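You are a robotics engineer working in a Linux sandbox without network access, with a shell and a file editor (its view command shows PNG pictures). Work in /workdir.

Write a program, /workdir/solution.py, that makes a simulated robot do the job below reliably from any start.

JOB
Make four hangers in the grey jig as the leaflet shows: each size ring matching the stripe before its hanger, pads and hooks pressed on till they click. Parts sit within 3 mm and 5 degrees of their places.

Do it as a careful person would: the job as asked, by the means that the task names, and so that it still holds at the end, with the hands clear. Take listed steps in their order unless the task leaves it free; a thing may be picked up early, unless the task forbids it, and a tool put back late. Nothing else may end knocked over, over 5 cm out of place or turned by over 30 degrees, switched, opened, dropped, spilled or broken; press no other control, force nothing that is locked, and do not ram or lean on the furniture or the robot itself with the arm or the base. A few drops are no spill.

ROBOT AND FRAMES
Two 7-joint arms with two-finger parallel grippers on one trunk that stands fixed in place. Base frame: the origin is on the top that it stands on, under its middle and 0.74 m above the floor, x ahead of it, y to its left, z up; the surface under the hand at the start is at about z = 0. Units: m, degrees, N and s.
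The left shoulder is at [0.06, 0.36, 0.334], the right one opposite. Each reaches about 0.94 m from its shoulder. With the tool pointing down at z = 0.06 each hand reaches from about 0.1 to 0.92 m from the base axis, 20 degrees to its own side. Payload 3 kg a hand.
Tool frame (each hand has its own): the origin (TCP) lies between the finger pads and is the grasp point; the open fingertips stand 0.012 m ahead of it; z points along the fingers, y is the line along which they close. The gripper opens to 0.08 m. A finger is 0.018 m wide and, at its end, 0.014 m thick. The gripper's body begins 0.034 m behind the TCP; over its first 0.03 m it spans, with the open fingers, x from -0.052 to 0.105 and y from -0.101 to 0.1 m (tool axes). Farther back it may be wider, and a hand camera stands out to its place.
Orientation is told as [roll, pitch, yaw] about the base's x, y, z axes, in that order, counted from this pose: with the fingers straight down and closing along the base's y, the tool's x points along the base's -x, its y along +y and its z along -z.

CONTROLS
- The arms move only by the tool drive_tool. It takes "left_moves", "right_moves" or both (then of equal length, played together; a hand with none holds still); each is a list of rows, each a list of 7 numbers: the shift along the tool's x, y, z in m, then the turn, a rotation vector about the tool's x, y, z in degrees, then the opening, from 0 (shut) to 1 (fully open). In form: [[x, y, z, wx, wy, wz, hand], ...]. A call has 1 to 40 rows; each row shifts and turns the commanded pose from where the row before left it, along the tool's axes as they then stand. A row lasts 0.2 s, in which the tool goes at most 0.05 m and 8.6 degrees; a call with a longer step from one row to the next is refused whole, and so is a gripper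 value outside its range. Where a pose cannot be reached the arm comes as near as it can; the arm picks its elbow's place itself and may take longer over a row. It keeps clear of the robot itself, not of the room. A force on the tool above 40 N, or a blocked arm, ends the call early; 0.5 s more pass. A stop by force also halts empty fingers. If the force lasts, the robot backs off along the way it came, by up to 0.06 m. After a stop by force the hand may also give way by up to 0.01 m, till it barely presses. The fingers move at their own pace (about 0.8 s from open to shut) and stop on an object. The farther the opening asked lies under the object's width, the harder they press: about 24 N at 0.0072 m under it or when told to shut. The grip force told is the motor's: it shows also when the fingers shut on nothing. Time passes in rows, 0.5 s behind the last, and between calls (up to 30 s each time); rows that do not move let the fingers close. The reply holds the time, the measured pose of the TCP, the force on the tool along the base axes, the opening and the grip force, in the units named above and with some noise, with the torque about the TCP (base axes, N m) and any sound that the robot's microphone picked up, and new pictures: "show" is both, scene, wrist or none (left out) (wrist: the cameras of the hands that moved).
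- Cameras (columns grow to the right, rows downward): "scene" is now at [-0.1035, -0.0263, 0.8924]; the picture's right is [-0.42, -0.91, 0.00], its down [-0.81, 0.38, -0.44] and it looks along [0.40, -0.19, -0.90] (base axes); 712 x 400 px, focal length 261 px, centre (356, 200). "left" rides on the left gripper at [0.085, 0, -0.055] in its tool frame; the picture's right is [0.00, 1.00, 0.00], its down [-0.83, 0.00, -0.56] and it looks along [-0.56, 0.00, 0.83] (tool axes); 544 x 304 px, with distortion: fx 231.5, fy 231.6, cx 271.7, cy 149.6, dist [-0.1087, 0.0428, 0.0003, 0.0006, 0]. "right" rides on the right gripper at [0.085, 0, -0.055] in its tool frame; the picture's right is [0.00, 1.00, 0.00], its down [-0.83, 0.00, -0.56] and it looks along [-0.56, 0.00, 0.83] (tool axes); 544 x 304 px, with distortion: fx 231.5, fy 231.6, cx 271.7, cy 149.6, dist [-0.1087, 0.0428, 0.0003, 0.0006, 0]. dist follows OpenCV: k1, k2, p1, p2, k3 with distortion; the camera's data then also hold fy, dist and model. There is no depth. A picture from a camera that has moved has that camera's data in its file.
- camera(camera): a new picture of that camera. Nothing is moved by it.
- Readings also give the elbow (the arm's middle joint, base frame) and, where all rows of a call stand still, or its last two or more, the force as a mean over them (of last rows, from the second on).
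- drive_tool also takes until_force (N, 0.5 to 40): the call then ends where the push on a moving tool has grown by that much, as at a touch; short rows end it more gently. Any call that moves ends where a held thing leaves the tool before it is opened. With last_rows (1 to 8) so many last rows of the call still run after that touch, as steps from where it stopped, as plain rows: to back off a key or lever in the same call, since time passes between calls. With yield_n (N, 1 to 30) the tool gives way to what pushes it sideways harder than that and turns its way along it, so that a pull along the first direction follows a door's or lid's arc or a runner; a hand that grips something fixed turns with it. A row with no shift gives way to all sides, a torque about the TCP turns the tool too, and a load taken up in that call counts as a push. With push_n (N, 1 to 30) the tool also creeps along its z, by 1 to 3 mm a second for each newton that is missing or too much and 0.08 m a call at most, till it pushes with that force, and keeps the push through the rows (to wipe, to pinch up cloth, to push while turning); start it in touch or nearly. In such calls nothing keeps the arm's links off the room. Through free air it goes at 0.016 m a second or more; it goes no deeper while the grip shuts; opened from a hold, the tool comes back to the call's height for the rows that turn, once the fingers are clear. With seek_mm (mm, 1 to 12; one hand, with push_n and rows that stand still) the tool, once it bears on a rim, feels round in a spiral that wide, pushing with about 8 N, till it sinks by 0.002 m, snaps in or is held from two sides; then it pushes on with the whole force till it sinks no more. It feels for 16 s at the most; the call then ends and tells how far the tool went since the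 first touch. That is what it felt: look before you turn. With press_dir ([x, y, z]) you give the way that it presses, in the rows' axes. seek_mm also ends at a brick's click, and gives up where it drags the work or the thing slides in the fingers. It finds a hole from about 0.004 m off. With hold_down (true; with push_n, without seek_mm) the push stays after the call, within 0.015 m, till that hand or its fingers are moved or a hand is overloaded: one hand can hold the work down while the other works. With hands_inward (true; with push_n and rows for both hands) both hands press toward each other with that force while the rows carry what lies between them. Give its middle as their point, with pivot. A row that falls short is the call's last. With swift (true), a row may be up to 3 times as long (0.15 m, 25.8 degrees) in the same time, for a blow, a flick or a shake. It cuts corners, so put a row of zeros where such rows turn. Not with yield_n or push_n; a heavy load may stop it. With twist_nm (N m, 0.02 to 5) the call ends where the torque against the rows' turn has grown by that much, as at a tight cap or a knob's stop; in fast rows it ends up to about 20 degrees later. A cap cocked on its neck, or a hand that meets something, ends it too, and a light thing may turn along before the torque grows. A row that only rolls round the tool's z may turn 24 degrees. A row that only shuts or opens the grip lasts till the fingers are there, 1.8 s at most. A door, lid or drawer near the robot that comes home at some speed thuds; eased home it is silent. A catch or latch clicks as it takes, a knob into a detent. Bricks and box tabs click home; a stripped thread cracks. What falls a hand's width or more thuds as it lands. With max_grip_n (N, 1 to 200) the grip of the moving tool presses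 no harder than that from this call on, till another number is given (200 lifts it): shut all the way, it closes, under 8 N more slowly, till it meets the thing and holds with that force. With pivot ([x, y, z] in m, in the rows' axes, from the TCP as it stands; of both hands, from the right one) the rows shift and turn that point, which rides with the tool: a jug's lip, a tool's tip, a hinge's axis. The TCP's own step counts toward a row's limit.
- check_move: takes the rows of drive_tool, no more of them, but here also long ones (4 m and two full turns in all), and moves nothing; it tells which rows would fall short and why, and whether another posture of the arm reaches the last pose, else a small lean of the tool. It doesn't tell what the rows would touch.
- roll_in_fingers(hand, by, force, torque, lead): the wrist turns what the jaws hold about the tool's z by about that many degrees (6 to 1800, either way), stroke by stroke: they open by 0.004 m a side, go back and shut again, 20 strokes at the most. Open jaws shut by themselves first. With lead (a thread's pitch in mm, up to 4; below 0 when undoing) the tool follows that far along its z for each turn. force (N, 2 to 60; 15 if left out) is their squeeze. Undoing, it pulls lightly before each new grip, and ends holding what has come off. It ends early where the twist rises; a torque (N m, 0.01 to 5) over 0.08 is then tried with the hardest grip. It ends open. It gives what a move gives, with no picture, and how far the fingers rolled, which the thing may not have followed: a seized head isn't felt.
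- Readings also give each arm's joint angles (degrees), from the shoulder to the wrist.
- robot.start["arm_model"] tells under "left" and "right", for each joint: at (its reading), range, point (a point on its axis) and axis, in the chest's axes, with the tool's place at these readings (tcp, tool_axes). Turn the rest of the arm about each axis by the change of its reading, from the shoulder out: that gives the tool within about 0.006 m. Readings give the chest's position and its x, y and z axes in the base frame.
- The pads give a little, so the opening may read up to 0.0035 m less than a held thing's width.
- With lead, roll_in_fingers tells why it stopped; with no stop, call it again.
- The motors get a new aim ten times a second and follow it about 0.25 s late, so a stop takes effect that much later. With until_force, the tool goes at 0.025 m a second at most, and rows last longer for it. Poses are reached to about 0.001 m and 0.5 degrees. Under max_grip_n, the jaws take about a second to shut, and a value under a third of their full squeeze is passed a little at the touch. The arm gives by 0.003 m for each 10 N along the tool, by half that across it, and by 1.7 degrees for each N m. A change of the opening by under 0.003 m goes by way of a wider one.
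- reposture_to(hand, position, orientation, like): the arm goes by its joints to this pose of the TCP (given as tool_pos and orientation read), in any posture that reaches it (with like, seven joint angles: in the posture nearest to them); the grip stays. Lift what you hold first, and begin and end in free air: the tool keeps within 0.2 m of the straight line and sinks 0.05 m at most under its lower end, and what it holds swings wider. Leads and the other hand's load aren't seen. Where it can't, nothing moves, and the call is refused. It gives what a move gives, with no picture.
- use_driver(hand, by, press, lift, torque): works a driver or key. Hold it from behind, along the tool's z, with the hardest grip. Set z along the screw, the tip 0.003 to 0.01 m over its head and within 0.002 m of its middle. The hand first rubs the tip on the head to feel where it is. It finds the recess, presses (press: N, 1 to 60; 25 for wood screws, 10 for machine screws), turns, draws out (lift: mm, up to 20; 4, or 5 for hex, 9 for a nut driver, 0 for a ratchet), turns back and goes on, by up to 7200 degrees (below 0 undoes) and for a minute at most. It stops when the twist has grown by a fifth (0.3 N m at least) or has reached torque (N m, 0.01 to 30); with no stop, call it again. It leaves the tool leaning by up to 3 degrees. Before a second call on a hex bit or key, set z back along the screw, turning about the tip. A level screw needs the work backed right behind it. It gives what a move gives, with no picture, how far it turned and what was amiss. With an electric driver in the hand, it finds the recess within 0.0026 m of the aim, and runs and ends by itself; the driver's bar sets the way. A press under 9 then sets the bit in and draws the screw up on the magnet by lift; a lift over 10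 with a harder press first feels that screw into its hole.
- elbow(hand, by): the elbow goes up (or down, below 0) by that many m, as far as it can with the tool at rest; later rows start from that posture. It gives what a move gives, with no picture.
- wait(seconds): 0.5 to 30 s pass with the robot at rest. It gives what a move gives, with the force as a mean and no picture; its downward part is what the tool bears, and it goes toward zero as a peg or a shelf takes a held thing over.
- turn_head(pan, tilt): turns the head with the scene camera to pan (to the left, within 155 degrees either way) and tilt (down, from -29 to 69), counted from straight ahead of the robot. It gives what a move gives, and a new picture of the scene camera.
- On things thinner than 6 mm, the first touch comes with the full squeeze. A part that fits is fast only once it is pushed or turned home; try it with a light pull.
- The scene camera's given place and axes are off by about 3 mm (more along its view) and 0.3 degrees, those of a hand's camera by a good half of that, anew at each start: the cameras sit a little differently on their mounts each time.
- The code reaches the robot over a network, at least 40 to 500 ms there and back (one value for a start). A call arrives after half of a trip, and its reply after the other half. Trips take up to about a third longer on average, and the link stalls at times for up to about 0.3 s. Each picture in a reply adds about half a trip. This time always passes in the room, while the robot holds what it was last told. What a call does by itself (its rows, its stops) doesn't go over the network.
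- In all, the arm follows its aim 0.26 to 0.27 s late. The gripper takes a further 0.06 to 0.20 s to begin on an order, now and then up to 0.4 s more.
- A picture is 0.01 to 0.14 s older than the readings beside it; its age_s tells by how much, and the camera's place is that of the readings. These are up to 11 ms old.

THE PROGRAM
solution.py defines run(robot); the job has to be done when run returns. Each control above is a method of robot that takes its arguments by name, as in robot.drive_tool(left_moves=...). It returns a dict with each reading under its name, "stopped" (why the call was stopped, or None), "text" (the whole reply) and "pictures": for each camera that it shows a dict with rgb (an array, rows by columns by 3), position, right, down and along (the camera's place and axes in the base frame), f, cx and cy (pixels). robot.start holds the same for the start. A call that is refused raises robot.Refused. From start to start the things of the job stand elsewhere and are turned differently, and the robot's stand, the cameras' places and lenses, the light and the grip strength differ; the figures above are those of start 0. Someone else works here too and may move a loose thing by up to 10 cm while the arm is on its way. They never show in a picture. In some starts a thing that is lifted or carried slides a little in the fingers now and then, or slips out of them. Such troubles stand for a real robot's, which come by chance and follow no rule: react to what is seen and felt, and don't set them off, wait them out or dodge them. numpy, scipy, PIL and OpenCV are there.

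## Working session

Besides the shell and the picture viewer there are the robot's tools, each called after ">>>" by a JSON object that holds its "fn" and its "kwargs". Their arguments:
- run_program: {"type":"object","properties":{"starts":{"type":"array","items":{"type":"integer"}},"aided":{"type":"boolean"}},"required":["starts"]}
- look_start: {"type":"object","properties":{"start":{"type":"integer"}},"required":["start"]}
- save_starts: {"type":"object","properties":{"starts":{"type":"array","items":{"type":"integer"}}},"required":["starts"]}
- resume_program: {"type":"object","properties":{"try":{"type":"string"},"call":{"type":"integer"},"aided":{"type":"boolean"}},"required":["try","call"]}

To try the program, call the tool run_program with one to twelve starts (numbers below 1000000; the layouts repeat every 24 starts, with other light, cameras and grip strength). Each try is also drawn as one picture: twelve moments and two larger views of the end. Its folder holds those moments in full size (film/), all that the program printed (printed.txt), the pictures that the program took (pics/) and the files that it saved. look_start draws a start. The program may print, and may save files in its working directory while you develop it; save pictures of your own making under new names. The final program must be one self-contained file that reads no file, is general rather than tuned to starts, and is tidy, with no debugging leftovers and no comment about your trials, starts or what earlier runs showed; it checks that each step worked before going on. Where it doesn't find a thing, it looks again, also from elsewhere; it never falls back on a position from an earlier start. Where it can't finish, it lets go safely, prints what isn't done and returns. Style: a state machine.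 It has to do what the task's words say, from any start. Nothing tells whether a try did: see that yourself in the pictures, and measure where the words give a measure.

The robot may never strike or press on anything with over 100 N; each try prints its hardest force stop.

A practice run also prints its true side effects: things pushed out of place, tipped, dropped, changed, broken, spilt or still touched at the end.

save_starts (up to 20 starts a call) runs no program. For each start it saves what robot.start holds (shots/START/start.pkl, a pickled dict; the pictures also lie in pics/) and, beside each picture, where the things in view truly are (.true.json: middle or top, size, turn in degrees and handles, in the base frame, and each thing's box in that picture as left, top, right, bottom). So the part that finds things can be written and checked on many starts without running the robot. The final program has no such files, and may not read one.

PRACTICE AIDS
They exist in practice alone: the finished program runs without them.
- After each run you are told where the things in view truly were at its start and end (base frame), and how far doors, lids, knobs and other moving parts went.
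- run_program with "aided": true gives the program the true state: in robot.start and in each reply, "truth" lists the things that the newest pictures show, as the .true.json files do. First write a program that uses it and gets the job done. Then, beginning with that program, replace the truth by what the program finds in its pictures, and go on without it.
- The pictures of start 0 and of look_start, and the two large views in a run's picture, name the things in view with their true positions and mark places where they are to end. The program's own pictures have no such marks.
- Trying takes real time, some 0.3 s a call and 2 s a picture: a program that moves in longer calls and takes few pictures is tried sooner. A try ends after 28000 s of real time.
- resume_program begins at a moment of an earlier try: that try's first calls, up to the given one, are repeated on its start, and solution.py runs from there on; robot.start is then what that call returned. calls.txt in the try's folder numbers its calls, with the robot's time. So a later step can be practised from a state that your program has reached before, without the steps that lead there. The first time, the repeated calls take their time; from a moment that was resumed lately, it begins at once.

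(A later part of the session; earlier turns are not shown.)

View /workdir/v/a.png

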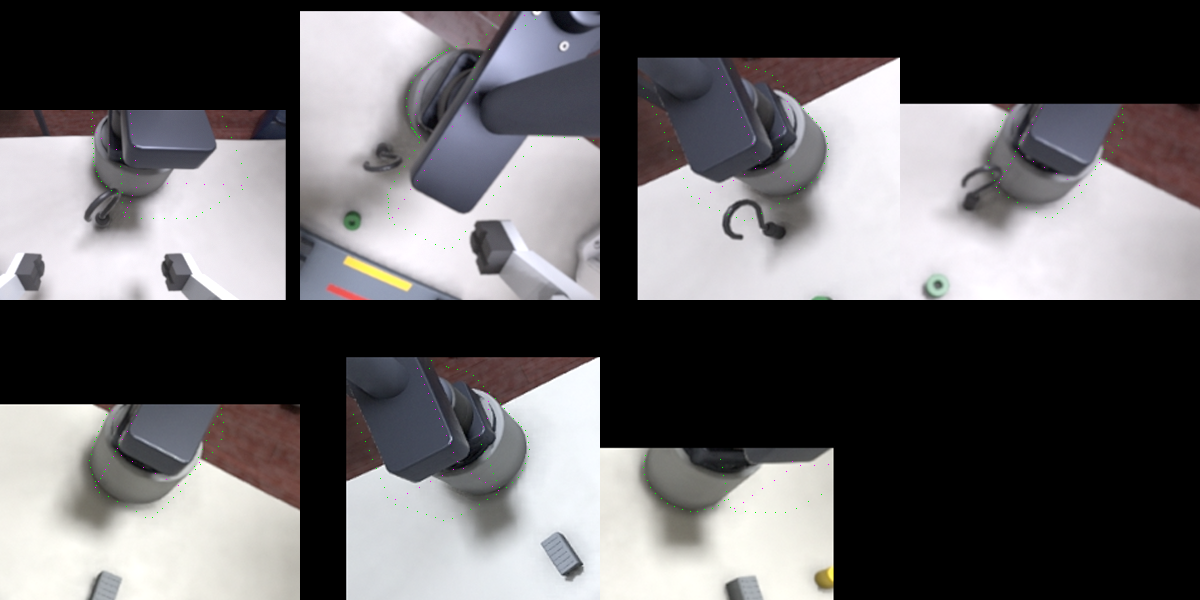

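```bash
cd /workdir && ls && wc -l src/*.py dev/*.py && cat src/a_head.py src/b_geom.py src/c_shapes.py
```

```text
build.sh
dev
mont.py
pics
runs
shots
solution.py
src
start0
t2.py
tools_truth.py
v
    16 src/a_head.py
   179 src/b_geom.py
   100 src/c_shapes.py
   115 src/d_kin.py
    98 src/e_view.py
    56 src/f_world.py
    89 src/g_fit.py
    99 src/h_station.py
   159 src/i_parts.py
   210 src/m_arm.py
    13 dev/c1.py
    20 dev/c2.py
    11 dev/c3.py
    15 dev/c4.py
    18 dev/c5.py
    22 dev/c6.py
    19 dev/c7.py
    10 dev/c8.py
    46 dev/collect.py
  1121 dev/core.py
    42 dev/data.py
    28 dev/e1.py
    34 dev/e2.py
    15 dev/e3.py
    28 dev/e4.py
    39 dev/e5.py
    16 dev/k1.py
    40 dev/lib0.py
    60 dev/lib1.py
    66 dev/m.py
    20 dev/mock.py
    31 dev/rec.py
    18 dev/t1.py
    39 dev/t10.py
     5 dev/t2.py
     8 dev/t3.py
    22 dev/t4.py
    15 dev/t5.py
     9 dev/t6.py
    27 dev/t7.py
    16 dev/t8.py
    11 dev/t9.py
  3005 total
"""Makes four child's hangers in the jig: bodies, then shoulder pads, size rings and hooks.

Parts are found by fitting their shapes to the hand cameras' pictures. Grasps, postures and paths are planned
against a model of the station. A state machine (class Job, at the end) carries out and checks each step.
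"""
import heapq
import itertools
from dataclasses import dataclass, field
from functools import cached_property, lru_cache

import cv2
import numpy as np
from scipy.optimize import least_squares
from scipy.spatial import ConvexHull
from scipy.spatial.transform import Rotation

# ---------------------------------------------------------------------------------------------------- geometry

MM = 0.001
X, Y, Z = np.eye(3)
DOWN = np.diag([-1.0, 1.0, -1.0])


def pose(place=(0, 0, 0), axes=np.eye(3)):
    matrix = np.eye(4)
    matrix[:3, :3] = axes
    matrix[:3, 3] = place
    return matrix


def inverse(frame):
    return pose(-frame[:3, :3].T @ frame[:3, 3], frame[:3, :3].T)


def shifted(frame, by):
    return pose(frame[:3, 3] + by, frame[:3, :3])


def to_world(frame, points):
    return np.asarray(points) @ frame[:3, :3].T + frame[:3, 3]


def to_local(frame, points):
    return (np.asarray(points) - frame[:3, 3]) @ frame[:3, :3]


def norm(vectors):
    return np.linalg.norm(vectors, axis=-1)


def unit(vectors):
    return vectors / (norm(vectors)[..., None] + 1e-12)


def spin(vector):
    """The rotation matrix of a rotation vector in radians."""
    return cv2.Rodrigues(np.asarray(vector, float))[0]


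def turn(axis, degrees):
    return spin(axis * np.radians(degrees))


def spin_of(axes):
    return Rotation.from_matrix(axes[:3, :3]).as_rotvec()


def angle_between(a, b):
    return np.degrees(np.arccos(np.clip(unit(a) @ unit(b), -1, 1)))


def heading(vector):
    return np.degrees(np.arctan2(vector[1], vector[0]))


def tool_axes(yaw, pitch=0.0, roll=0.0):
    """A tool that points down, pitched about its closing line; a positive pitch raises its camera."""
    return turn(Z, yaw) @ turn(X, roll) @ turn(Y, pitch) @ DOWN


def box(xs, ys, zs):
    return np.array(list(itertools.product(xs, ys, zs))) * MM


def slab(outline, half_width):
    """An outline in x and z, drawn out along y."""
    return np.array([(x, y, z) for x, z in outline for y in (-half_width, half_width)]) * MM


def lathe(profile, sides=20):
    angles = np.linspace(0, 2 * np.pi, sides, endpoint=False)
    return np.array([(r * np.cos(a), r * np.sin(a), z) for r, z in profile for a in angles]) * MM


def rod(start, end, radius, sides=8):
    start, end = np.array(start, float), np.array(end, float)
    along = unit(end - start)
    across = unit(np.cross(Y, along))
    frame = pose(start * MM, np.column_stack([across, np.cross(along, across), along]))
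    return to_world(frame, lathe([(radius, 0), (radius, norm(end - start))], sides))


class Shape:
    """A union of convex pieces, with points along their edges for fitting and for clearance checks."""

    def __init__(self, pieces, spacing):
        self.pieces = pieces
        hulls = [ConvexHull(piece) for piece in pieces]
        planes = [np.unique(hull.equations.round(7), axis=0) for hull in hulls]
        self.planes = np.vstack(planes)
        self.first_plane = np.cumsum([0] + [len(p) for p in planes[:-1]])
        samples = np.array([sample for hull in hulls for sample in self._edge_samples(hull, spacing * MM)])
        self.edge, stretch, self.face_a, self.face_b = self._without_seams(samples).transpose(1, 0, 2)
        self.tangent, self.length = unit(stretch), norm(stretch)
        self.corners = np.vstack(pieces)
        points = np.vstack([self.corners, samples[:, 0]])
        points = points[self.distance(points) > -0.5 * MM]
        self.points = points[np.unique(np.round(points / (0.5 * spacing * MM)), axis=0, return_index=True)[1]]
        self.middle = (self.corners.min(0) + self.corners.max(0)) / 2
        self.half = self.corners.max(0) - self.middle
        self.radius = norm(self.corners - self.middle).max()

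    @staticmethod
    def _edge_samples(hull, spacing):
        normals = hull.equations[:, :3]
        for i, neighbours in enumerate(hull.neighbors):
            for corner, j in enumerate(neighbours):
                if j > i and normals[i] @ normals[j] < 0.9999:
                    start, end = hull.points[np.delete(hull.simplices[i], corner)]
                    count = max(1, round(norm(end - start) / spacing))
                    for part in (np.arange(count) + 0.5) / count:
                        yield start + part * (end - start), (end - start) / count, normals[i], normals[j]

    def _without_seams(self, samples):
        """Keeps edges between two open faces. Where two pieces meet at an angle, their open faces make one edge."""
        place, _, face_a, face_b = samples.transpose(1, 0, 2)
        open_a, open_b = (self.distance(place - 0.5 * MM * unit(np.cross(np.cross(face, other), face)) + 0.1 * MM * face) > 0
                          for face, other in ((face_a, face_b), (face_b, face_a)))
        halves = samples[open_a != open_b]
        halves[:, 2] = np.where(open_a[:, None], face_a, face_b)[open_a != open_b]
        i, j = np.nonzero(np.triu(norm(halves[:, None, 0] - halves[:, 0]) < 1e-6, 1))
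        joined = np.concatenate([halves[i, :3], halves[j, 2:3]], axis=1)
        return np.vstack([samples[open_a & open_b], joined[norm(joined[:, 2] - joined[:, 3]) > 0.01]])

    def distance(self, points):
        """A lower bound of the distance of points in the shape's own frame; negative inside."""
        heights = points @ self.planes[:, :3].T + self.planes[:, 3]
        return np.maximum.reduceat(heights, self.first_plane, axis=-1).min(-1)

    def entry(self, eye, points):
        """How far along each line from the eye to a point it enters the shape (1 is at the point), and by which plane."""
        height = self.planes[:, :3] @ eye + self.planes[:, 3]
        slope = (points - eye) @ self.planes[:, :3].T + 1e-12
        crossing = -height / slope
        entering = np.where(slope < 0, crossing, -np.inf)
        enter = np.maximum.reduceat(entering, self.first_plane, axis=1)
        leave = np.minimum.reduceat(np.where(slope > 0, crossing, np.inf), self.first_plane, axis=1)
        first = np.where((enter < leave) & (leave > 0), enter, np.inf).min(1)
        return first, (entering == first[:, None]).argmax(1)


@dataclass(eq=False)
class Thing:
    """A shape at a pose. The margin is the room that the robot leaves round it."""
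    kind: str
    shape: Shape
    frame: np.ndarray
    margin: float = 0.002
    colour: str = ""
    fitted: bool = False
    failures: int = 0

    @property
    def middle(self):
        return to_world(self.frame, self.shape.middle)

    def distance(self, points):
        return self.shape.distance(to_local(self.frame, points))

    def hides(self, eye, points):
        return self.shape.entry(to_local(self.frame, eye), to_local(self.frame, points))[0] < 1

    def gap(self, other):
        apart = max(other.distance(self.middle) - self.shape.radius, self.distance(other.middle) - other.shape.radius)
        if apart > 0.02:
            return apart
        least = 0.02
        for a, b in ((self, other), (other, self)):
            points = to_world(inverse(b.frame) @ a.frame, a.shape.points)
            near = points[norm(points - b.shape.middle) < b.shape.radius + 0.02]
            if len(near):
                least = min(least, b.shape.distance(near).min())
        return least


# ------------------------------------------------------------------------- the kit, the station and the hand (mm)

def mirrored(outlines):
    return [[(side * x, z) for x, z in outline] for outline in outlines for side in (-1, 1)]


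BODY_OUTLINES = [[(0, 34), (30, 30), (30, 55.2), (14, 62), (0, 62)],
                 [(30, 30), (60, 15), (60, 41.3), (40, 51), (30, 55.2)],
                 [(60, 15), (78.5, 8), (78.5, 28), (76.5, 33), (60, 41.3)],
                 [(78.5, 8), (100, 0), (121.5, 0), (121.5, 28), (78.5, 28)],
                 [(121.5, 0), (128, 0), (130, 4), (130, 20), (126, 30), (122, 32), (121.5, 28)]]
HOOK_WIRE = [(0, 21), (0, 28.3), (14.1, 42), (16.9, 49.8), (16, 57.5), (11.6, 64.1), (5, 67.8), (-2.7, 68.3),
             (-9.7, 65.5), (-14.8, 60), (-17, 52.5), (-16, 45.3)]
PAD_TOP = np.vstack([box((-20, 20), (-10.3, 10.3), (10, 16)), box((-19.4, 19.4), (-9.7, 9.7), (17.4,)),
                     box((-18, 18), (-8.3, 8.3), (18,))])
RING_RIM = lathe([(11, 0), (11, 12), (4.6, 0), (4.6, 12)], 24).reshape(4, 24, 3)

SHAPES = {
    "body": Shape([slab(outline, 6) for outline in mirrored(BODY_OUTLINES)]
                  + [lathe([(4, 61), (4, 84.5), (3, 86)], 12)], 4),
    "pad": Shape([PAD_TOP] + [box((-20, 20), (6.3 * side, 10.3 * side), (0, 10)) for side in (-1, 1)], 2.5),
    "ring": Shape([RING_RIM[:, np.arange(k, k + 3) % 24].reshape(-1, 3) for k in range(0, 24, 2)], 2.5),
    "hook": Shape([lathe([(7.8, 0), (7.8, 17), (4, 22)], 16)]
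                  + [rod((a[0], 0, a[1]), (b[0], 0, b[1]), 2.6) for a, b in zip(HOOK_WIRE, HOOK_WIRE[1:])], 2.5),
}
PART_BALLS = {
    "body": np.array([(x, 0, 50 - 0.33 * abs(x), 24) for x in range(-120, 121, 24)] + [(0, 0, 74, 14)]) * MM,
    "pad": np.array([(-10, 0, 9, 17), (10, 0, 9, 17)]) * MM,
    "ring": np.array([(0, 0, 6, 13)]) * MM,
    "hook": np.array([(0, 0, 12, 15), (0, 0, 50, 22)]) * MM,
}

# Places on a body. A hook in its place lies in the body's plane, its tip to the left as on the leaflet.
PAD_SEATS = [pose((x, 0, 0.018)) for x in (-0.1, 0.1)]
RING_SEAT = pose((0, 0, 0.062))
HOOK_SEAT = pose((0, 0, 0.074))
ACROSS = turn(Z, -90)

# The jig's frame lies on the table under its middle; x runs from each stripe to its slot.
SLOT_X = (np.arange(4) - 1.5) * 0.056
STRIPE_X = SLOT_X - 0.015
STRIPE_Z = 0.013
STRIPES = Shape([box((-7, 7), (-50, 50), (-0.1, 0)) + (x, 0, STRIPE_Z) for x in STRIPE_X], 5)
JIG_SLOTS = [pose((x, 0, 0.012), ACROSS) for x in SLOT_X]
JIG_BLOCKS = [(-104, -90.5), (-77.5, -34.5), (-21.5, 21.5), (34.5, 77.5), (90.5, 104)]
JIG = Shape([box((-108, 108), (-140, 140), (0, 12))]
            + [box(xs, (95 * side, 131 * side), (12, 22)) for xs in JIG_BLOCKS for side in (-1, 1)]
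            + [box((-104, 104), (131 * side, 139 * side), (12, 22)) for side in (-1, 1)], 8)

BOARD_TOP = 0.008
RACK_SLOTS = [pose((x, 0, BOARD_TOP), ACROSS) for x in (-0.043, 0.001, 0.045, 0.089)]
RACK = Shape([box((-125, 125), (-140, 140), (0, 8))]
             + [box((-63, 109), (95 * side, 138 * side), (8, 16)) for side in (-1, 1)], 8)
BOARD = Shape([box((-110, 110), (-140, 140), (0, 8))]
              + [lathe([(3.8, 8), (3.8, 20)], 8) + (0.068, y, 0) for y in (-0.102, -0.034, 0.034, 0.102)], 8)

# The table top and the room round it, in the jig's frame.
TABLE_SPAN = np.array([(-0.384, -0.6), (0.166, 0.6)])
TABLE = Shape([box((-900, 900), (-1300, 1300), (-200, 0))], 500)
LEAFLET = Shape([slab([(162, 0), (311, 262), (370, 262), (370, 0)], 228)], 10)
BOXES = Shape([box((166, 366), (236 * side, 602 * side), (0, 62)) for side in (-1, 1)], 8)
CLOTHES = Shape([slab([(178, 62), (225, 125), (360, 125), (360, 62)], 172) + (0, 0.42 * side, 0)
                 for side in (-1, 1)], 12)
WALLS = Shape([box((360, 600), (-1300, 1300), (0, 1500)), box((-900, 600), (-1300, -1150), (0, 1500))], 500)
SHELF = Shape([slab([(115, 715), (370, 585), (370, 1300), (115, 1300)], 1300)], 500)
RAIL = Shape([box((30, 125), (615, 1300), (0, 850))], 500)

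# The robot's fixed parts: the head's post in the base frame, and an arm's column under its shoulder.
POST = Shape([lathe([(52, 0), (52, 72)], 12), box((-110, 100), (-26, 26), (68, 116)),
              rod((-20, 0, 100), (-150, 0, 950), 32)], 8)
COLUMN = Shape([np.vstack([lathe([(74, 0), (74, 25), (60, 140)], 12), box((-155, -30), (-90, 90), (0, 25))]),
                lathe([(58, 140), (58, 333)], 12)], 10)

PALM = [np.vstack([box((-15, 15), (-98, 98), (-34,)), box((-22, 22), (-104, 104), (-48, -125))]),
        box((-31, 31), (-50, 50), (-105, -50)),
        box((-53, -31), (-20, 20), (-84, -48)),
        slab([(75, -64), (95, -51), (109, -71), (89, -85)], 14),
        slab([(30, -100), (30, -89), (82, -70), (85, -80)], 8),
        lathe([(46, -180), (46, -105)], 10)]


@lru_cache(maxsize=None)
def hand_shape(opening_mm, with_palm=True):
    half = opening_mm / 2
    fingers = []
    for side in (-1, 1):
        fingers.append(box((-9, 9), (side * half, side * (half + 14)), (-6, 12)))
        fingers.append(np.vstack([box((-9, 9), (side * (half + 8), side * (half + 14)), (-6,)),
                                  box((-11, 11), (side * (half + 8), side * (half + 27)), (-22, -34))]))
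    return Shape(fingers + (PALM if with_palm else []), 6)


def hand_at(frame, opening, with_palm=True):
    return Thing("hand", hand_shape(round(opening / MM), with_palm), frame)


# The hand camera's place and axes (right, down, along) in the tool's frame.
CAMERA_MOUNT = pose((0.0851, 0, -0.0556), np.column_stack([Y, turn(Y, -34.2) @ -X, turn(Y, -34.2) @ Z]))
```

```bash
cd /workdir && cat src/d_kin.py src/e_view.py src/f_world.py src/g_fit.py
```

```text
# ------------------------------------------------------------------------------------------------ arm kinematics

UPPER_ARM, ELBOW_OFFSET, FOREARM, WRIST_OFFSET, HAND_LENGTH = 0.316, 0.0825, 0.384, 0.088, 0.207
JOINT_FRAMES = [pose(), pose(axes=turn(X, -90)), pose((0, -UPPER_ARM, 0), turn(X, 90)),
                pose((ELBOW_OFFSET, 0, 0), turn(X, 90)), pose((-ELBOW_OFFSET, FOREARM, 0), turn(X, -90)),
                pose(axes=turn(X, 90)), pose((WRIST_OFFSET, 0, 0), turn(X, 90))]

# Balls that cover the links: joint frame (7 is the tool's), x, y, z, radius.
BALLS = np.array(
    [(0, 0, -0.07, 0, 0.06), (1, 0, 0, 0.07, 0.06), (1, 0, 0, 0, 0.06), (1, 0, -0.07, 0.04, 0.058),
     (1, 0, -0.14, 0, 0.06), (2, 0, 0, -0.1, 0.06), (2, 0.03, 0.04, -0.04, 0.055), (3, 0, 0, -0.055, 0.056),
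     (3, 0, 0, 0.055, 0.056), (3, -0.06, 0.06, 0.02, 0.058),
     (4, 0, 0, -0.26, 0.058), (4, 0, 0.02, -0.2, 0.055), (4, 0, 0.075, -0.14, 0.036), (4, 0, 0.085, -0.08, 0.038),
     (4, 0, 0.075, 0, 0.055), (5, 0, 0, 0, 0.055), (5, 0.088, 0.03, 0, 0.054), (5, 0.088, -0.03, 0, 0.05),
     (7, 0, 0, -0.13, 0.048), (7, 0, 0.07, -0.13, 0.03), (7, 0, -0.07, -0.13, 0.03), (7, 0.092, 0, -0.068, 0.023),
     (7, -0.038, 0, -0.066, 0.026)]
    + [(7, 0, y, z, 0.03) for y in np.linspace(-0.082, 0.082, 6) for z in (-0.057, -0.098)]
    + [(7, 0, y, -0.006, 0.022) for y in np.linspace(-0.045, 0.045, 5)])
UPPER_BALLS, FOREARM_BALLS, OUTER_BALLS, HAND_BALLS = slice(0, 6), slice(10, 14), slice(13, None), slice(19, None)
LINK_BALLS, MOVING_BALLS = slice(5, 19), slice(5, None)


def about_z(angles):
    frames = np.tile(np.eye(4), (len(angles), 1, 1))
    frames[:, 0, 0] = frames[:, 1, 1] = np.cos(angles)
    frames[:, 1, 0] = np.sin(angles)
    frames[:, 0, 1] = -np.sin(angles)
    return frames


def ball_gap(a, b):
    """The least gap between two sets of balls (..., n, 4)."""
    apart = norm(a[..., :, None, :3] - b[..., None, :, :3]) - a[..., :, None, 3] - b[..., None, :, 3]
    return apart.min((-1, -2))


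class Kinematics:
    """Forward and inverse kinematics of one arm, in the degrees of its joint readings."""

    def __init__(self, side, start):
        model = start["arm_model"][side]
        mirror = -1 if side == "left" else 1
        self.shoulder = np.add(model["point"][0], start["chest position"])
        self.low, self.high = np.array(model["range"], float).T
        self.sign = np.array([mirror, 1, mirror, -1, mirror, -1, mirror])
        self.zero = np.array([0, 0, 0, 0, 0, 180, 180])

    def frames(self, joints):
        """The seven joint frames and the tool's frame for each row of joint angles."""
        angles = np.radians(np.atleast_2d(joints) * self.sign + self.zero)
        frames = [pose(self.shoulder)]
        for joint, angle in zip(JOINT_FRAMES, angles.T):
            frames.append(frames[-1] @ joint @ about_z(angle))
        return np.stack(frames[1:] + [frames[-1] @ pose((0, 0, HAND_LENGTH))], axis=1)

    def tool(self, joints):
        return self.frames(joints)[0, 7]

    def balls(self, joints, table=BALLS):
        frames = self.frames(joints)[:, table[:, 0].astype(int)]
        centres = np.einsum("nkij,kj->nki", frames[..., :3, :3], table[:, 1:4]) + frames[..., :3, 3]
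        return np.concatenate([centres, np.broadcast_to(table[:, 4:], centres.shape[:2] + (1,))], axis=2)

    def slack(self, joints):
        return np.minimum(joints - self.low, self.high - joints)

    def postures(self, tool):
        """All postures that reach a tool frame, taken at small steps of the last joint."""
        last = np.radians(np.arange(self.low[6], self.high[6], 2.0) * self.sign[6] + self.zero[6])
        wrist = tool @ pose((0, 0, -HAND_LENGTH)) @ about_z(-last) @ inverse(JOINT_FRAMES[6])
        back = np.einsum("nji,nj->ni", wrist[:, :3, :3], self.shoulder - wrist[:, :3, 3])
        upper, fore = np.hypot(UPPER_ARM, ELBOW_OFFSET), np.hypot(FOREARM, ELBOW_OFFSET)
        found = []
        with np.errstate(invalid="ignore", divide="ignore"):
            inner = np.arccos((upper ** 2 + fore ** 2 - norm(back) ** 2) / (2 * upper * fore))
            q4 = inner - np.pi - np.arctan(ELBOW_OFFSET / UPPER_ARM) - np.arctan(ELBOW_OFFSET / FOREARM)
            side = ELBOW_OFFSET * (1 - np.cos(q4)) - UPPER_ARM * np.sin(q4)
            along = ELBOW_OFFSET * np.sin(q4) - UPPER_ARM * np.cos(q4) - FOREARM
            twist = np.arcsin(back[:, 2] / side)
            for q5 in (twist, np.pi - twist):
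                q6 = np.arctan2(along, side * np.cos(q5)) - np.arctan2(back[:, 1], back[:, 0])
                lower = (JOINT_FRAMES[3] @ about_z(q4) @ JOINT_FRAMES[4] @ about_z(q5) @ JOINT_FRAMES[5] @ about_z(q6))
                axes = wrist[:, :3, :3] @ lower[:, :3, :3].transpose(0, 2, 1)
                for way in (1, -1):
                    q1 = np.arctan2(way * axes[:, 1, 2], way * axes[:, 0, 2])
                    q3 = np.arctan2(way * axes[:, 2, 1], -way * axes[:, 2, 0])
                    found.append(np.column_stack([q1, way * np.arccos(axes[:, 2, 2]), q3, q4, q5, q6, last]))
        joints = (np.degrees(np.vstack(found)) - self.zero) * self.sign
        joints = joints[np.isfinite(joints).all(1)]
        joints = (joints - self.low) % 360 + self.low
        return joints[self.slack(joints).min(1) > 0]

    def follow(self, joints, goals):
        """The postures through which the least joint motion leads along straight lines through tool frames."""
        path = [joints]
        for goal in goals:
            start = self.tool(path[-1])
            shift, rotation = goal[:3, 3] - start[:3, 3], spin_of(goal[:3, :3] @ start[:3, :3].T)
            count = int(max(norm(shift) / 0.02, norm(rotation) / 0.1)) + 1
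            for part in list(np.arange(1, count + 1) / count) + [1.0]:
                aim = pose(start[:3, 3] + part * shift, spin(part * rotation) @ start[:3, :3])
                path.append(self.step_toward(path[-1], aim))
            if norm(self.tool(path[-1])[:3, 3] - goal[:3, 3]) > 0.001:
                return None

    def step_toward(self, joints, aim):
        frames = self.frames(joints)[0]
        axes, here = frames[:7, :3, 2], frames[7]
        jacobian = np.hstack([np.cross(axes, here[:3, 3] - frames[:7, :3, 3]), axes]).T
        error = np.concatenate([aim[:3, 3] - here[:3, 3], spin_of(aim[:3, :3] @ here[:3, :3].T)])
        change = jacobian.T @ np.linalg.solve(jacobian @ jacobian.T + 1e-5 * np.eye(6), error)
        return joints + np.degrees(change) * self.sign


# ---------------------------------------------------------------------------------------------------- pictures

OPPONENTS = np.array([(1, 0), (-0.5, 0.866), (-0.5, -0.866)], np.float32)
HUES = {"yellow": 50, "red": 0, "green": 132, "blue": -143}


@dataclass
class Lens:
    """What is learnt about one camera: how it really sits on its mount, its colour cast and how vivid it is."""
    offset: np.ndarray = field(default_factory=pose)
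    cast: np.ndarray = field(default_factory=lambda: np.zeros(2, np.float32))
    vividness: float = 1.0


class View:
    """A picture with its camera's pose and with the robot's own parts that stand before it."""

    def __init__(self, picture, lens, blockers=()):
        axes = Rotation.from_matrix(np.column_stack([picture[k] for k in ("right", "down", "along")])).as_matrix()
        self.told = pose(picture["position"], axes)
        self.lens, self.blockers = lens, list(blockers)
        self.focus = float(picture["f"]), float(picture.get("fy", picture["f"]))
        self.centre = float(picture["cx"]), float(picture["cy"])
        self.distortion = [float(value) for value in picture.get("dist", np.zeros(5))]
        self.rgb = np.asarray(picture["rgb"], np.float32)
        self.smooth = cv2.GaussianBlur(self.rgb, (0, 0), 0.7)
        self.cues = {}

    @property
    def frame(self):
        return self.told @ self.lens.offset

    @property
    def eye(self):
        return self.frame[:3, 3]

    def project(self, points):
        return self.pixels(*np.moveaxis(to_local(self.frame, points), -1, 0))

    def pixels(self, right, down, along):
        along = np.maximum(along, 1e-3)
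        x, y = np.clip(right / along, -4, 4), np.clip(down / along, -4, 4)
        k1, k2, p1, p2, k3 = self.distortion
        r2 = x * x + y * y
        stretch = 1 + r2 * (k1 + r2 * (k2 + r2 * k3)) + 2 * (p2 * x + p1 * y)
        return np.stack([(x * stretch + p2 * r2) * self.focus[0] + self.centre[0],
                         (y * stretch + p1 * r2) * self.focus[1] + self.centre[1]], axis=-1)

    def outline(self, things):
        """A mask of the pixels that the things cover."""
        mask = np.zeros(self.rgb.shape[:2], np.uint8)
        for thing in things:
            for piece in thing.shape.pieces:
                corners = to_world(thing.frame, piece)
                if to_local(self.frame, corners)[:, 2].max() > 0.02:
                    pixels = np.round(self.project(corners) * 16).astype(np.int32)
                    cv2.fillConvexPoly(mask, cv2.convexHull(pixels), 1, shift=4)
        return mask

    @cached_property
    def free(self):
        free = 1 - cv2.dilate(self.outline(self.blockers), np.ones((7, 7), np.uint8))
        return np.pad(free[3:-3, 3:-3], 3)

    def shows(self, points, things=()):
        """Which points lie in the picture and are hidden neither by the robot nor by one of the things."""
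        shown = sample(self.free, self.project(points)) > 0
        eye, middle = self.eye, points.mean(0)
        line, spread = np.linspace(eye, middle, 16), norm(points - middle).max() + norm(middle - eye) / 30
        for thing in things:
            if thing.distance(line).min() < spread:
                shown &= ~thing.hides(eye, points + 1.5 * MM * unit(eye - points))
        return shown

    @property
    def chroma(self):
        """Two colour coordinates for each pixel (toward red, toward yellow) that do not depend on the shading."""
        return (np.log(self.smooth + 8) @ OPPONENTS - self.lens.cast) / self.lens.vividness


def sample(image, pixels):
    flat = np.asarray(pixels, np.float32).reshape(-1, 2)
    width = min(len(flat), 1024) + 1
    rows = np.concatenate([flat, np.zeros((width - len(flat) % width, 2), np.float32)]).reshape(-1, width, 2)
    values = cv2.remap(image, rows, None, cv2.INTER_LINEAR).reshape((-1,) + image.shape[2:])
    return values[:len(flat)].reshape(np.shape(pixels)[:-1] + image.shape[2:])


def tinted(chroma, hue, least, spread=16):
    """How surely (0 to 1) a chroma has a hue and is at least that strong."""
    off = (np.degrees(np.arctan2(chroma[..., 1], chroma[..., 0])) - hue + 180) % 360 - 180
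    return ramp(norm(chroma), 0.7 * least, 1.3 * least) * ramp(abs(off), 1.4 * spread, 0.6 * spread)


def ramp(values, none, full):
    return np.clip((values - none) / (full - none), 0, 1).astype(np.float32)


# ------------------------------------------------------------------------------------------ the model of the room

class World:
    """All that the robot has to keep clear of."""

    def __init__(self, shoulders):
        self.mounts = [Thing("post", POST, pose(), 0.003)]
        self.mounts += [Thing("column", COLUMN, pose((x, y, 0)), 0.01) for x, y, _ in shoulders]
        self.table = Thing("table", TABLE, pose(), 0.001)
        self.jig = None
        self.room, self.boards, self.parts = [], [], []

    def set_jig(self, frame):
        self.jig = Thing("jig", JIG, frame, 0.001)
        self.room = [Thing("leaflet", LEAFLET, frame, 0.008), Thing("boxes", BOXES, frame, 0.003),
                     Thing("clothes", CLOTHES, frame, 0.003)]
        self.room += [Thing("wall", shape, frame, 0.01) for shape in (WALLS, SHELF, RAIL)]

    @property
    def supports(self):
        return [self.table] + self.boards + ([self.jig] if self.jig else [])

    def things(self, *left_out):
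        return [thing for thing in self.mounts + self.supports + self.room + self.parts if thing not in left_out]

    def near(self, point, reach, *left_out):
        return [thing for thing in self.things(*left_out) if thing.distance(point) < reach]

    def screens(self, point, *left_out):
        """The things that may hide a place from a camera."""
        return [thing for thing in self.near(point, 0.16, *left_out)
                if thing.kind not in ("table", "wall", "clothes", "leaflet")]

    def gaps(self, balls, *left_out):
        """For each row of balls, the least gap to a thing."""
        flat = balls.reshape(-1, 4)
        gaps = np.full(len(flat), 0.05)
        for thing in self.things(*left_out):
            local = to_local(thing.frame, flat[:, :3])
            close = (abs(local - thing.shape.middle) - thing.shape.half).max(1) - flat[:, 3] < gaps
            if close.any():
                gaps[close] = np.minimum(gaps[close], thing.shape.distance(local[close]) - flat[close, 3])
        return gaps.reshape(balls.shape[:-1]).min(-1)

    def overhang(self, points):
        """How far points lie outside the free part of the table top; negative within it."""
        flat = to_local(self.jig.frame, points)[..., :2]
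        return np.maximum(TABLE_SPAN[0] - flat, flat - TABLE_SPAN[1]).max(-1)

    def floor(self, point):
        """The height of the support under a point."""
        above, below = np.array([point[0], point[1], 0.1]), np.array([[point[0], point[1], 0.0]])
        return 0.1 * (1 - min(thing.shape.entry(to_local(thing.frame, above), to_local(thing.frame, below))[0][0]
                              for thing in self.supports))


# ------------------------------------------------------------------------------------ fitting shapes to pictures

@dataclass
class Edges:
    """Points on a thing's visible edges: in its own frame, and in a picture with their outward normals."""
    points: np.ndarray
    pixels: np.ndarray
    normals: np.ndarray
    lengths: np.ndarray
    outer: np.ndarray


def visible_edges(view, thing, screens=(), creases=True):
    shape = thing.shape
    to_eye = unit(to_local(thing.frame, view.eye) - shape.edge)
    front_a, front_b = (shape.face_a * to_eye).sum(1) > 0, (shape.face_b * to_eye).sum(1) > 0
    outer = front_a != front_b
    sharp = (shape.face_a * shape.face_b).sum(1) < 0.65
    chosen = np.flatnonzero(outer | (front_a & sharp & creases))
    places = to_world(thing.frame, shape.edge[chosen])
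    outward = unit(shape.face_a + shape.face_b)[chosen] @ thing.frame[:3, :3].T
    pixels = view.project(places)
    along = view.project(places + MM * shape.tangent[chosen] @ thing.frame[:3, :3].T) - pixels
    normals = unit(along[:, ::-1] * (1, -1))
    normals *= np.where(((view.project(places + MM * outward) - pixels) * normals).sum(1) < 0, -1, 1)[:, None]
    shown = view.shows(places + 0.3 * MM * outward, [thing, *screens])
    lengths = norm(along) * shape.length[chosen] / MM
    return Edges(shape.edge[chosen][shown], pixels[shown], normals[shown], lengths[shown], outer[chosen][shown])


def find_edges(view, edges, reach):
    """For each edge point, how far out along its normal the picture's edge lies (px) and how clear that is (0 to 1)."""
    offsets = np.arange(-reach - 1, reach + 1.1, 0.5)
    lines = edges.pixels[:, None] + offsets[:, None] * edges.normals[:, None]
    sideways = edges.normals[:, None, ::-1] * (1, -1)
    left, middle, right = (sample(view.smooth, lines + side * sideways) for side in (-1, 0, 1))
    profile = (left + middle + right) / 3
    step = norm(profile[:, 2:] - profile[:, :-2]) + 1e-6
    slant = norm(right - left)[:, 1:-1] / 2 / step
    contrast = step / (norm(profile[:, 1:-1]) + 40)
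    clear = contrast ** 2 / (contrast ** 2 + 0.03 ** 2) / (1 + (slant / 0.45) ** 4)
    before, here, after = step[:, :-2], step[:, 1:-1], step[:, 2:]
    peaks = np.where((here >= before) & (here > after), clear[:, 1:-1], 0)
    merit = peaks * contrast[:, 1:-1] ** 0.3 * np.exp(-(offsets[2:-2] / reach) ** 2)
    best = (np.arange(len(merit)), merit.argmax(1))
    between = (after - before)[best] / np.maximum(2 * (2 * here - before - after)[best], 1e-6)
    return offsets[2:-2][best[1]] + 0.5 * np.clip(between, -0.5, 0.5), peaks[best]


def fit(thing, views, screens=(), reaches=(6, 4, 3, 2, 1.5), shift_mm=10, turn_deg=20, creases=True):
    """Moves a thing till its edges lie on the pictures'. Reaches are in mm; shift and turn say how far it may be off."""
    start, start_middle = thing.frame, thing.middle
    stiffness = 1 / np.r_[np.ones(3) * shift_mm * MM, np.radians(np.ones(3) * turn_deg)] ** 2
    for reach_mm in reaches:
        slopes, errors, weights, scales = [np.zeros((0, 6))], [], [], []
        for view in views:
            edges = visible_edges(view, thing, screens, creases)
            if len(edges.points) > 3:
                reach = np.clip(round(reach_mm * MM * view.focus[0] / norm(thing.middle - view.eye)), 2, 14)
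                offsets, clear = find_edges(view, edges, reach)
                places = to_world(thing.frame, edges.points)
                moved = view.project(places[:, None] + 1e-4 * np.eye(3)) - edges.pixels[:, None]
                slope = np.einsum("nij,nj->ni", moved, edges.normals) / 1e-4
                slopes.append(np.hstack([slope, np.cross(places - thing.middle, slope)]))
                errors.extend(offsets)
                weights.extend(clear * edges.lengths * np.where(edges.outer, 0.3, 0.15))
                scales.extend([reach / 3] * len(offsets))
        slopes = np.vstack(slopes)
        drift = np.r_[thing.middle - start_middle, spin_of(thing.frame[:3, :3] @ start[:3, :3].T)]
        change = np.zeros(6)
        for width in (4, 2, 1, 1):
            misfit = (errors - slopes @ change) / np.multiply(scales, width)
            weighted = slopes.T * (weights / (1 + misfit ** 2) ** 2)
            change = np.linalg.solve(weighted @ slopes + np.diag(stiffness), weighted @ errors - stiffness * drift)
        thing.frame = pose(thing.middle + change[:3], spin(change[3:])) @ shifted(thing.frame, -thing.middle)


def edge_support(thing, views, screens=(), creases=False):
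    """The share of a thing's visible edges that the pictures bear out."""
    found, total = 0.0, 10.0
    for view in views:
        edges = visible_edges(view, thing, screens, creases)
        if len(edges.points):
            offsets, clear = find_edges(view, edges, 2)
            found += edges.lengths @ (clear * np.exp(-(offsets / 1.2) ** 2))
            total += edges.lengths.sum()
    return found / total
```

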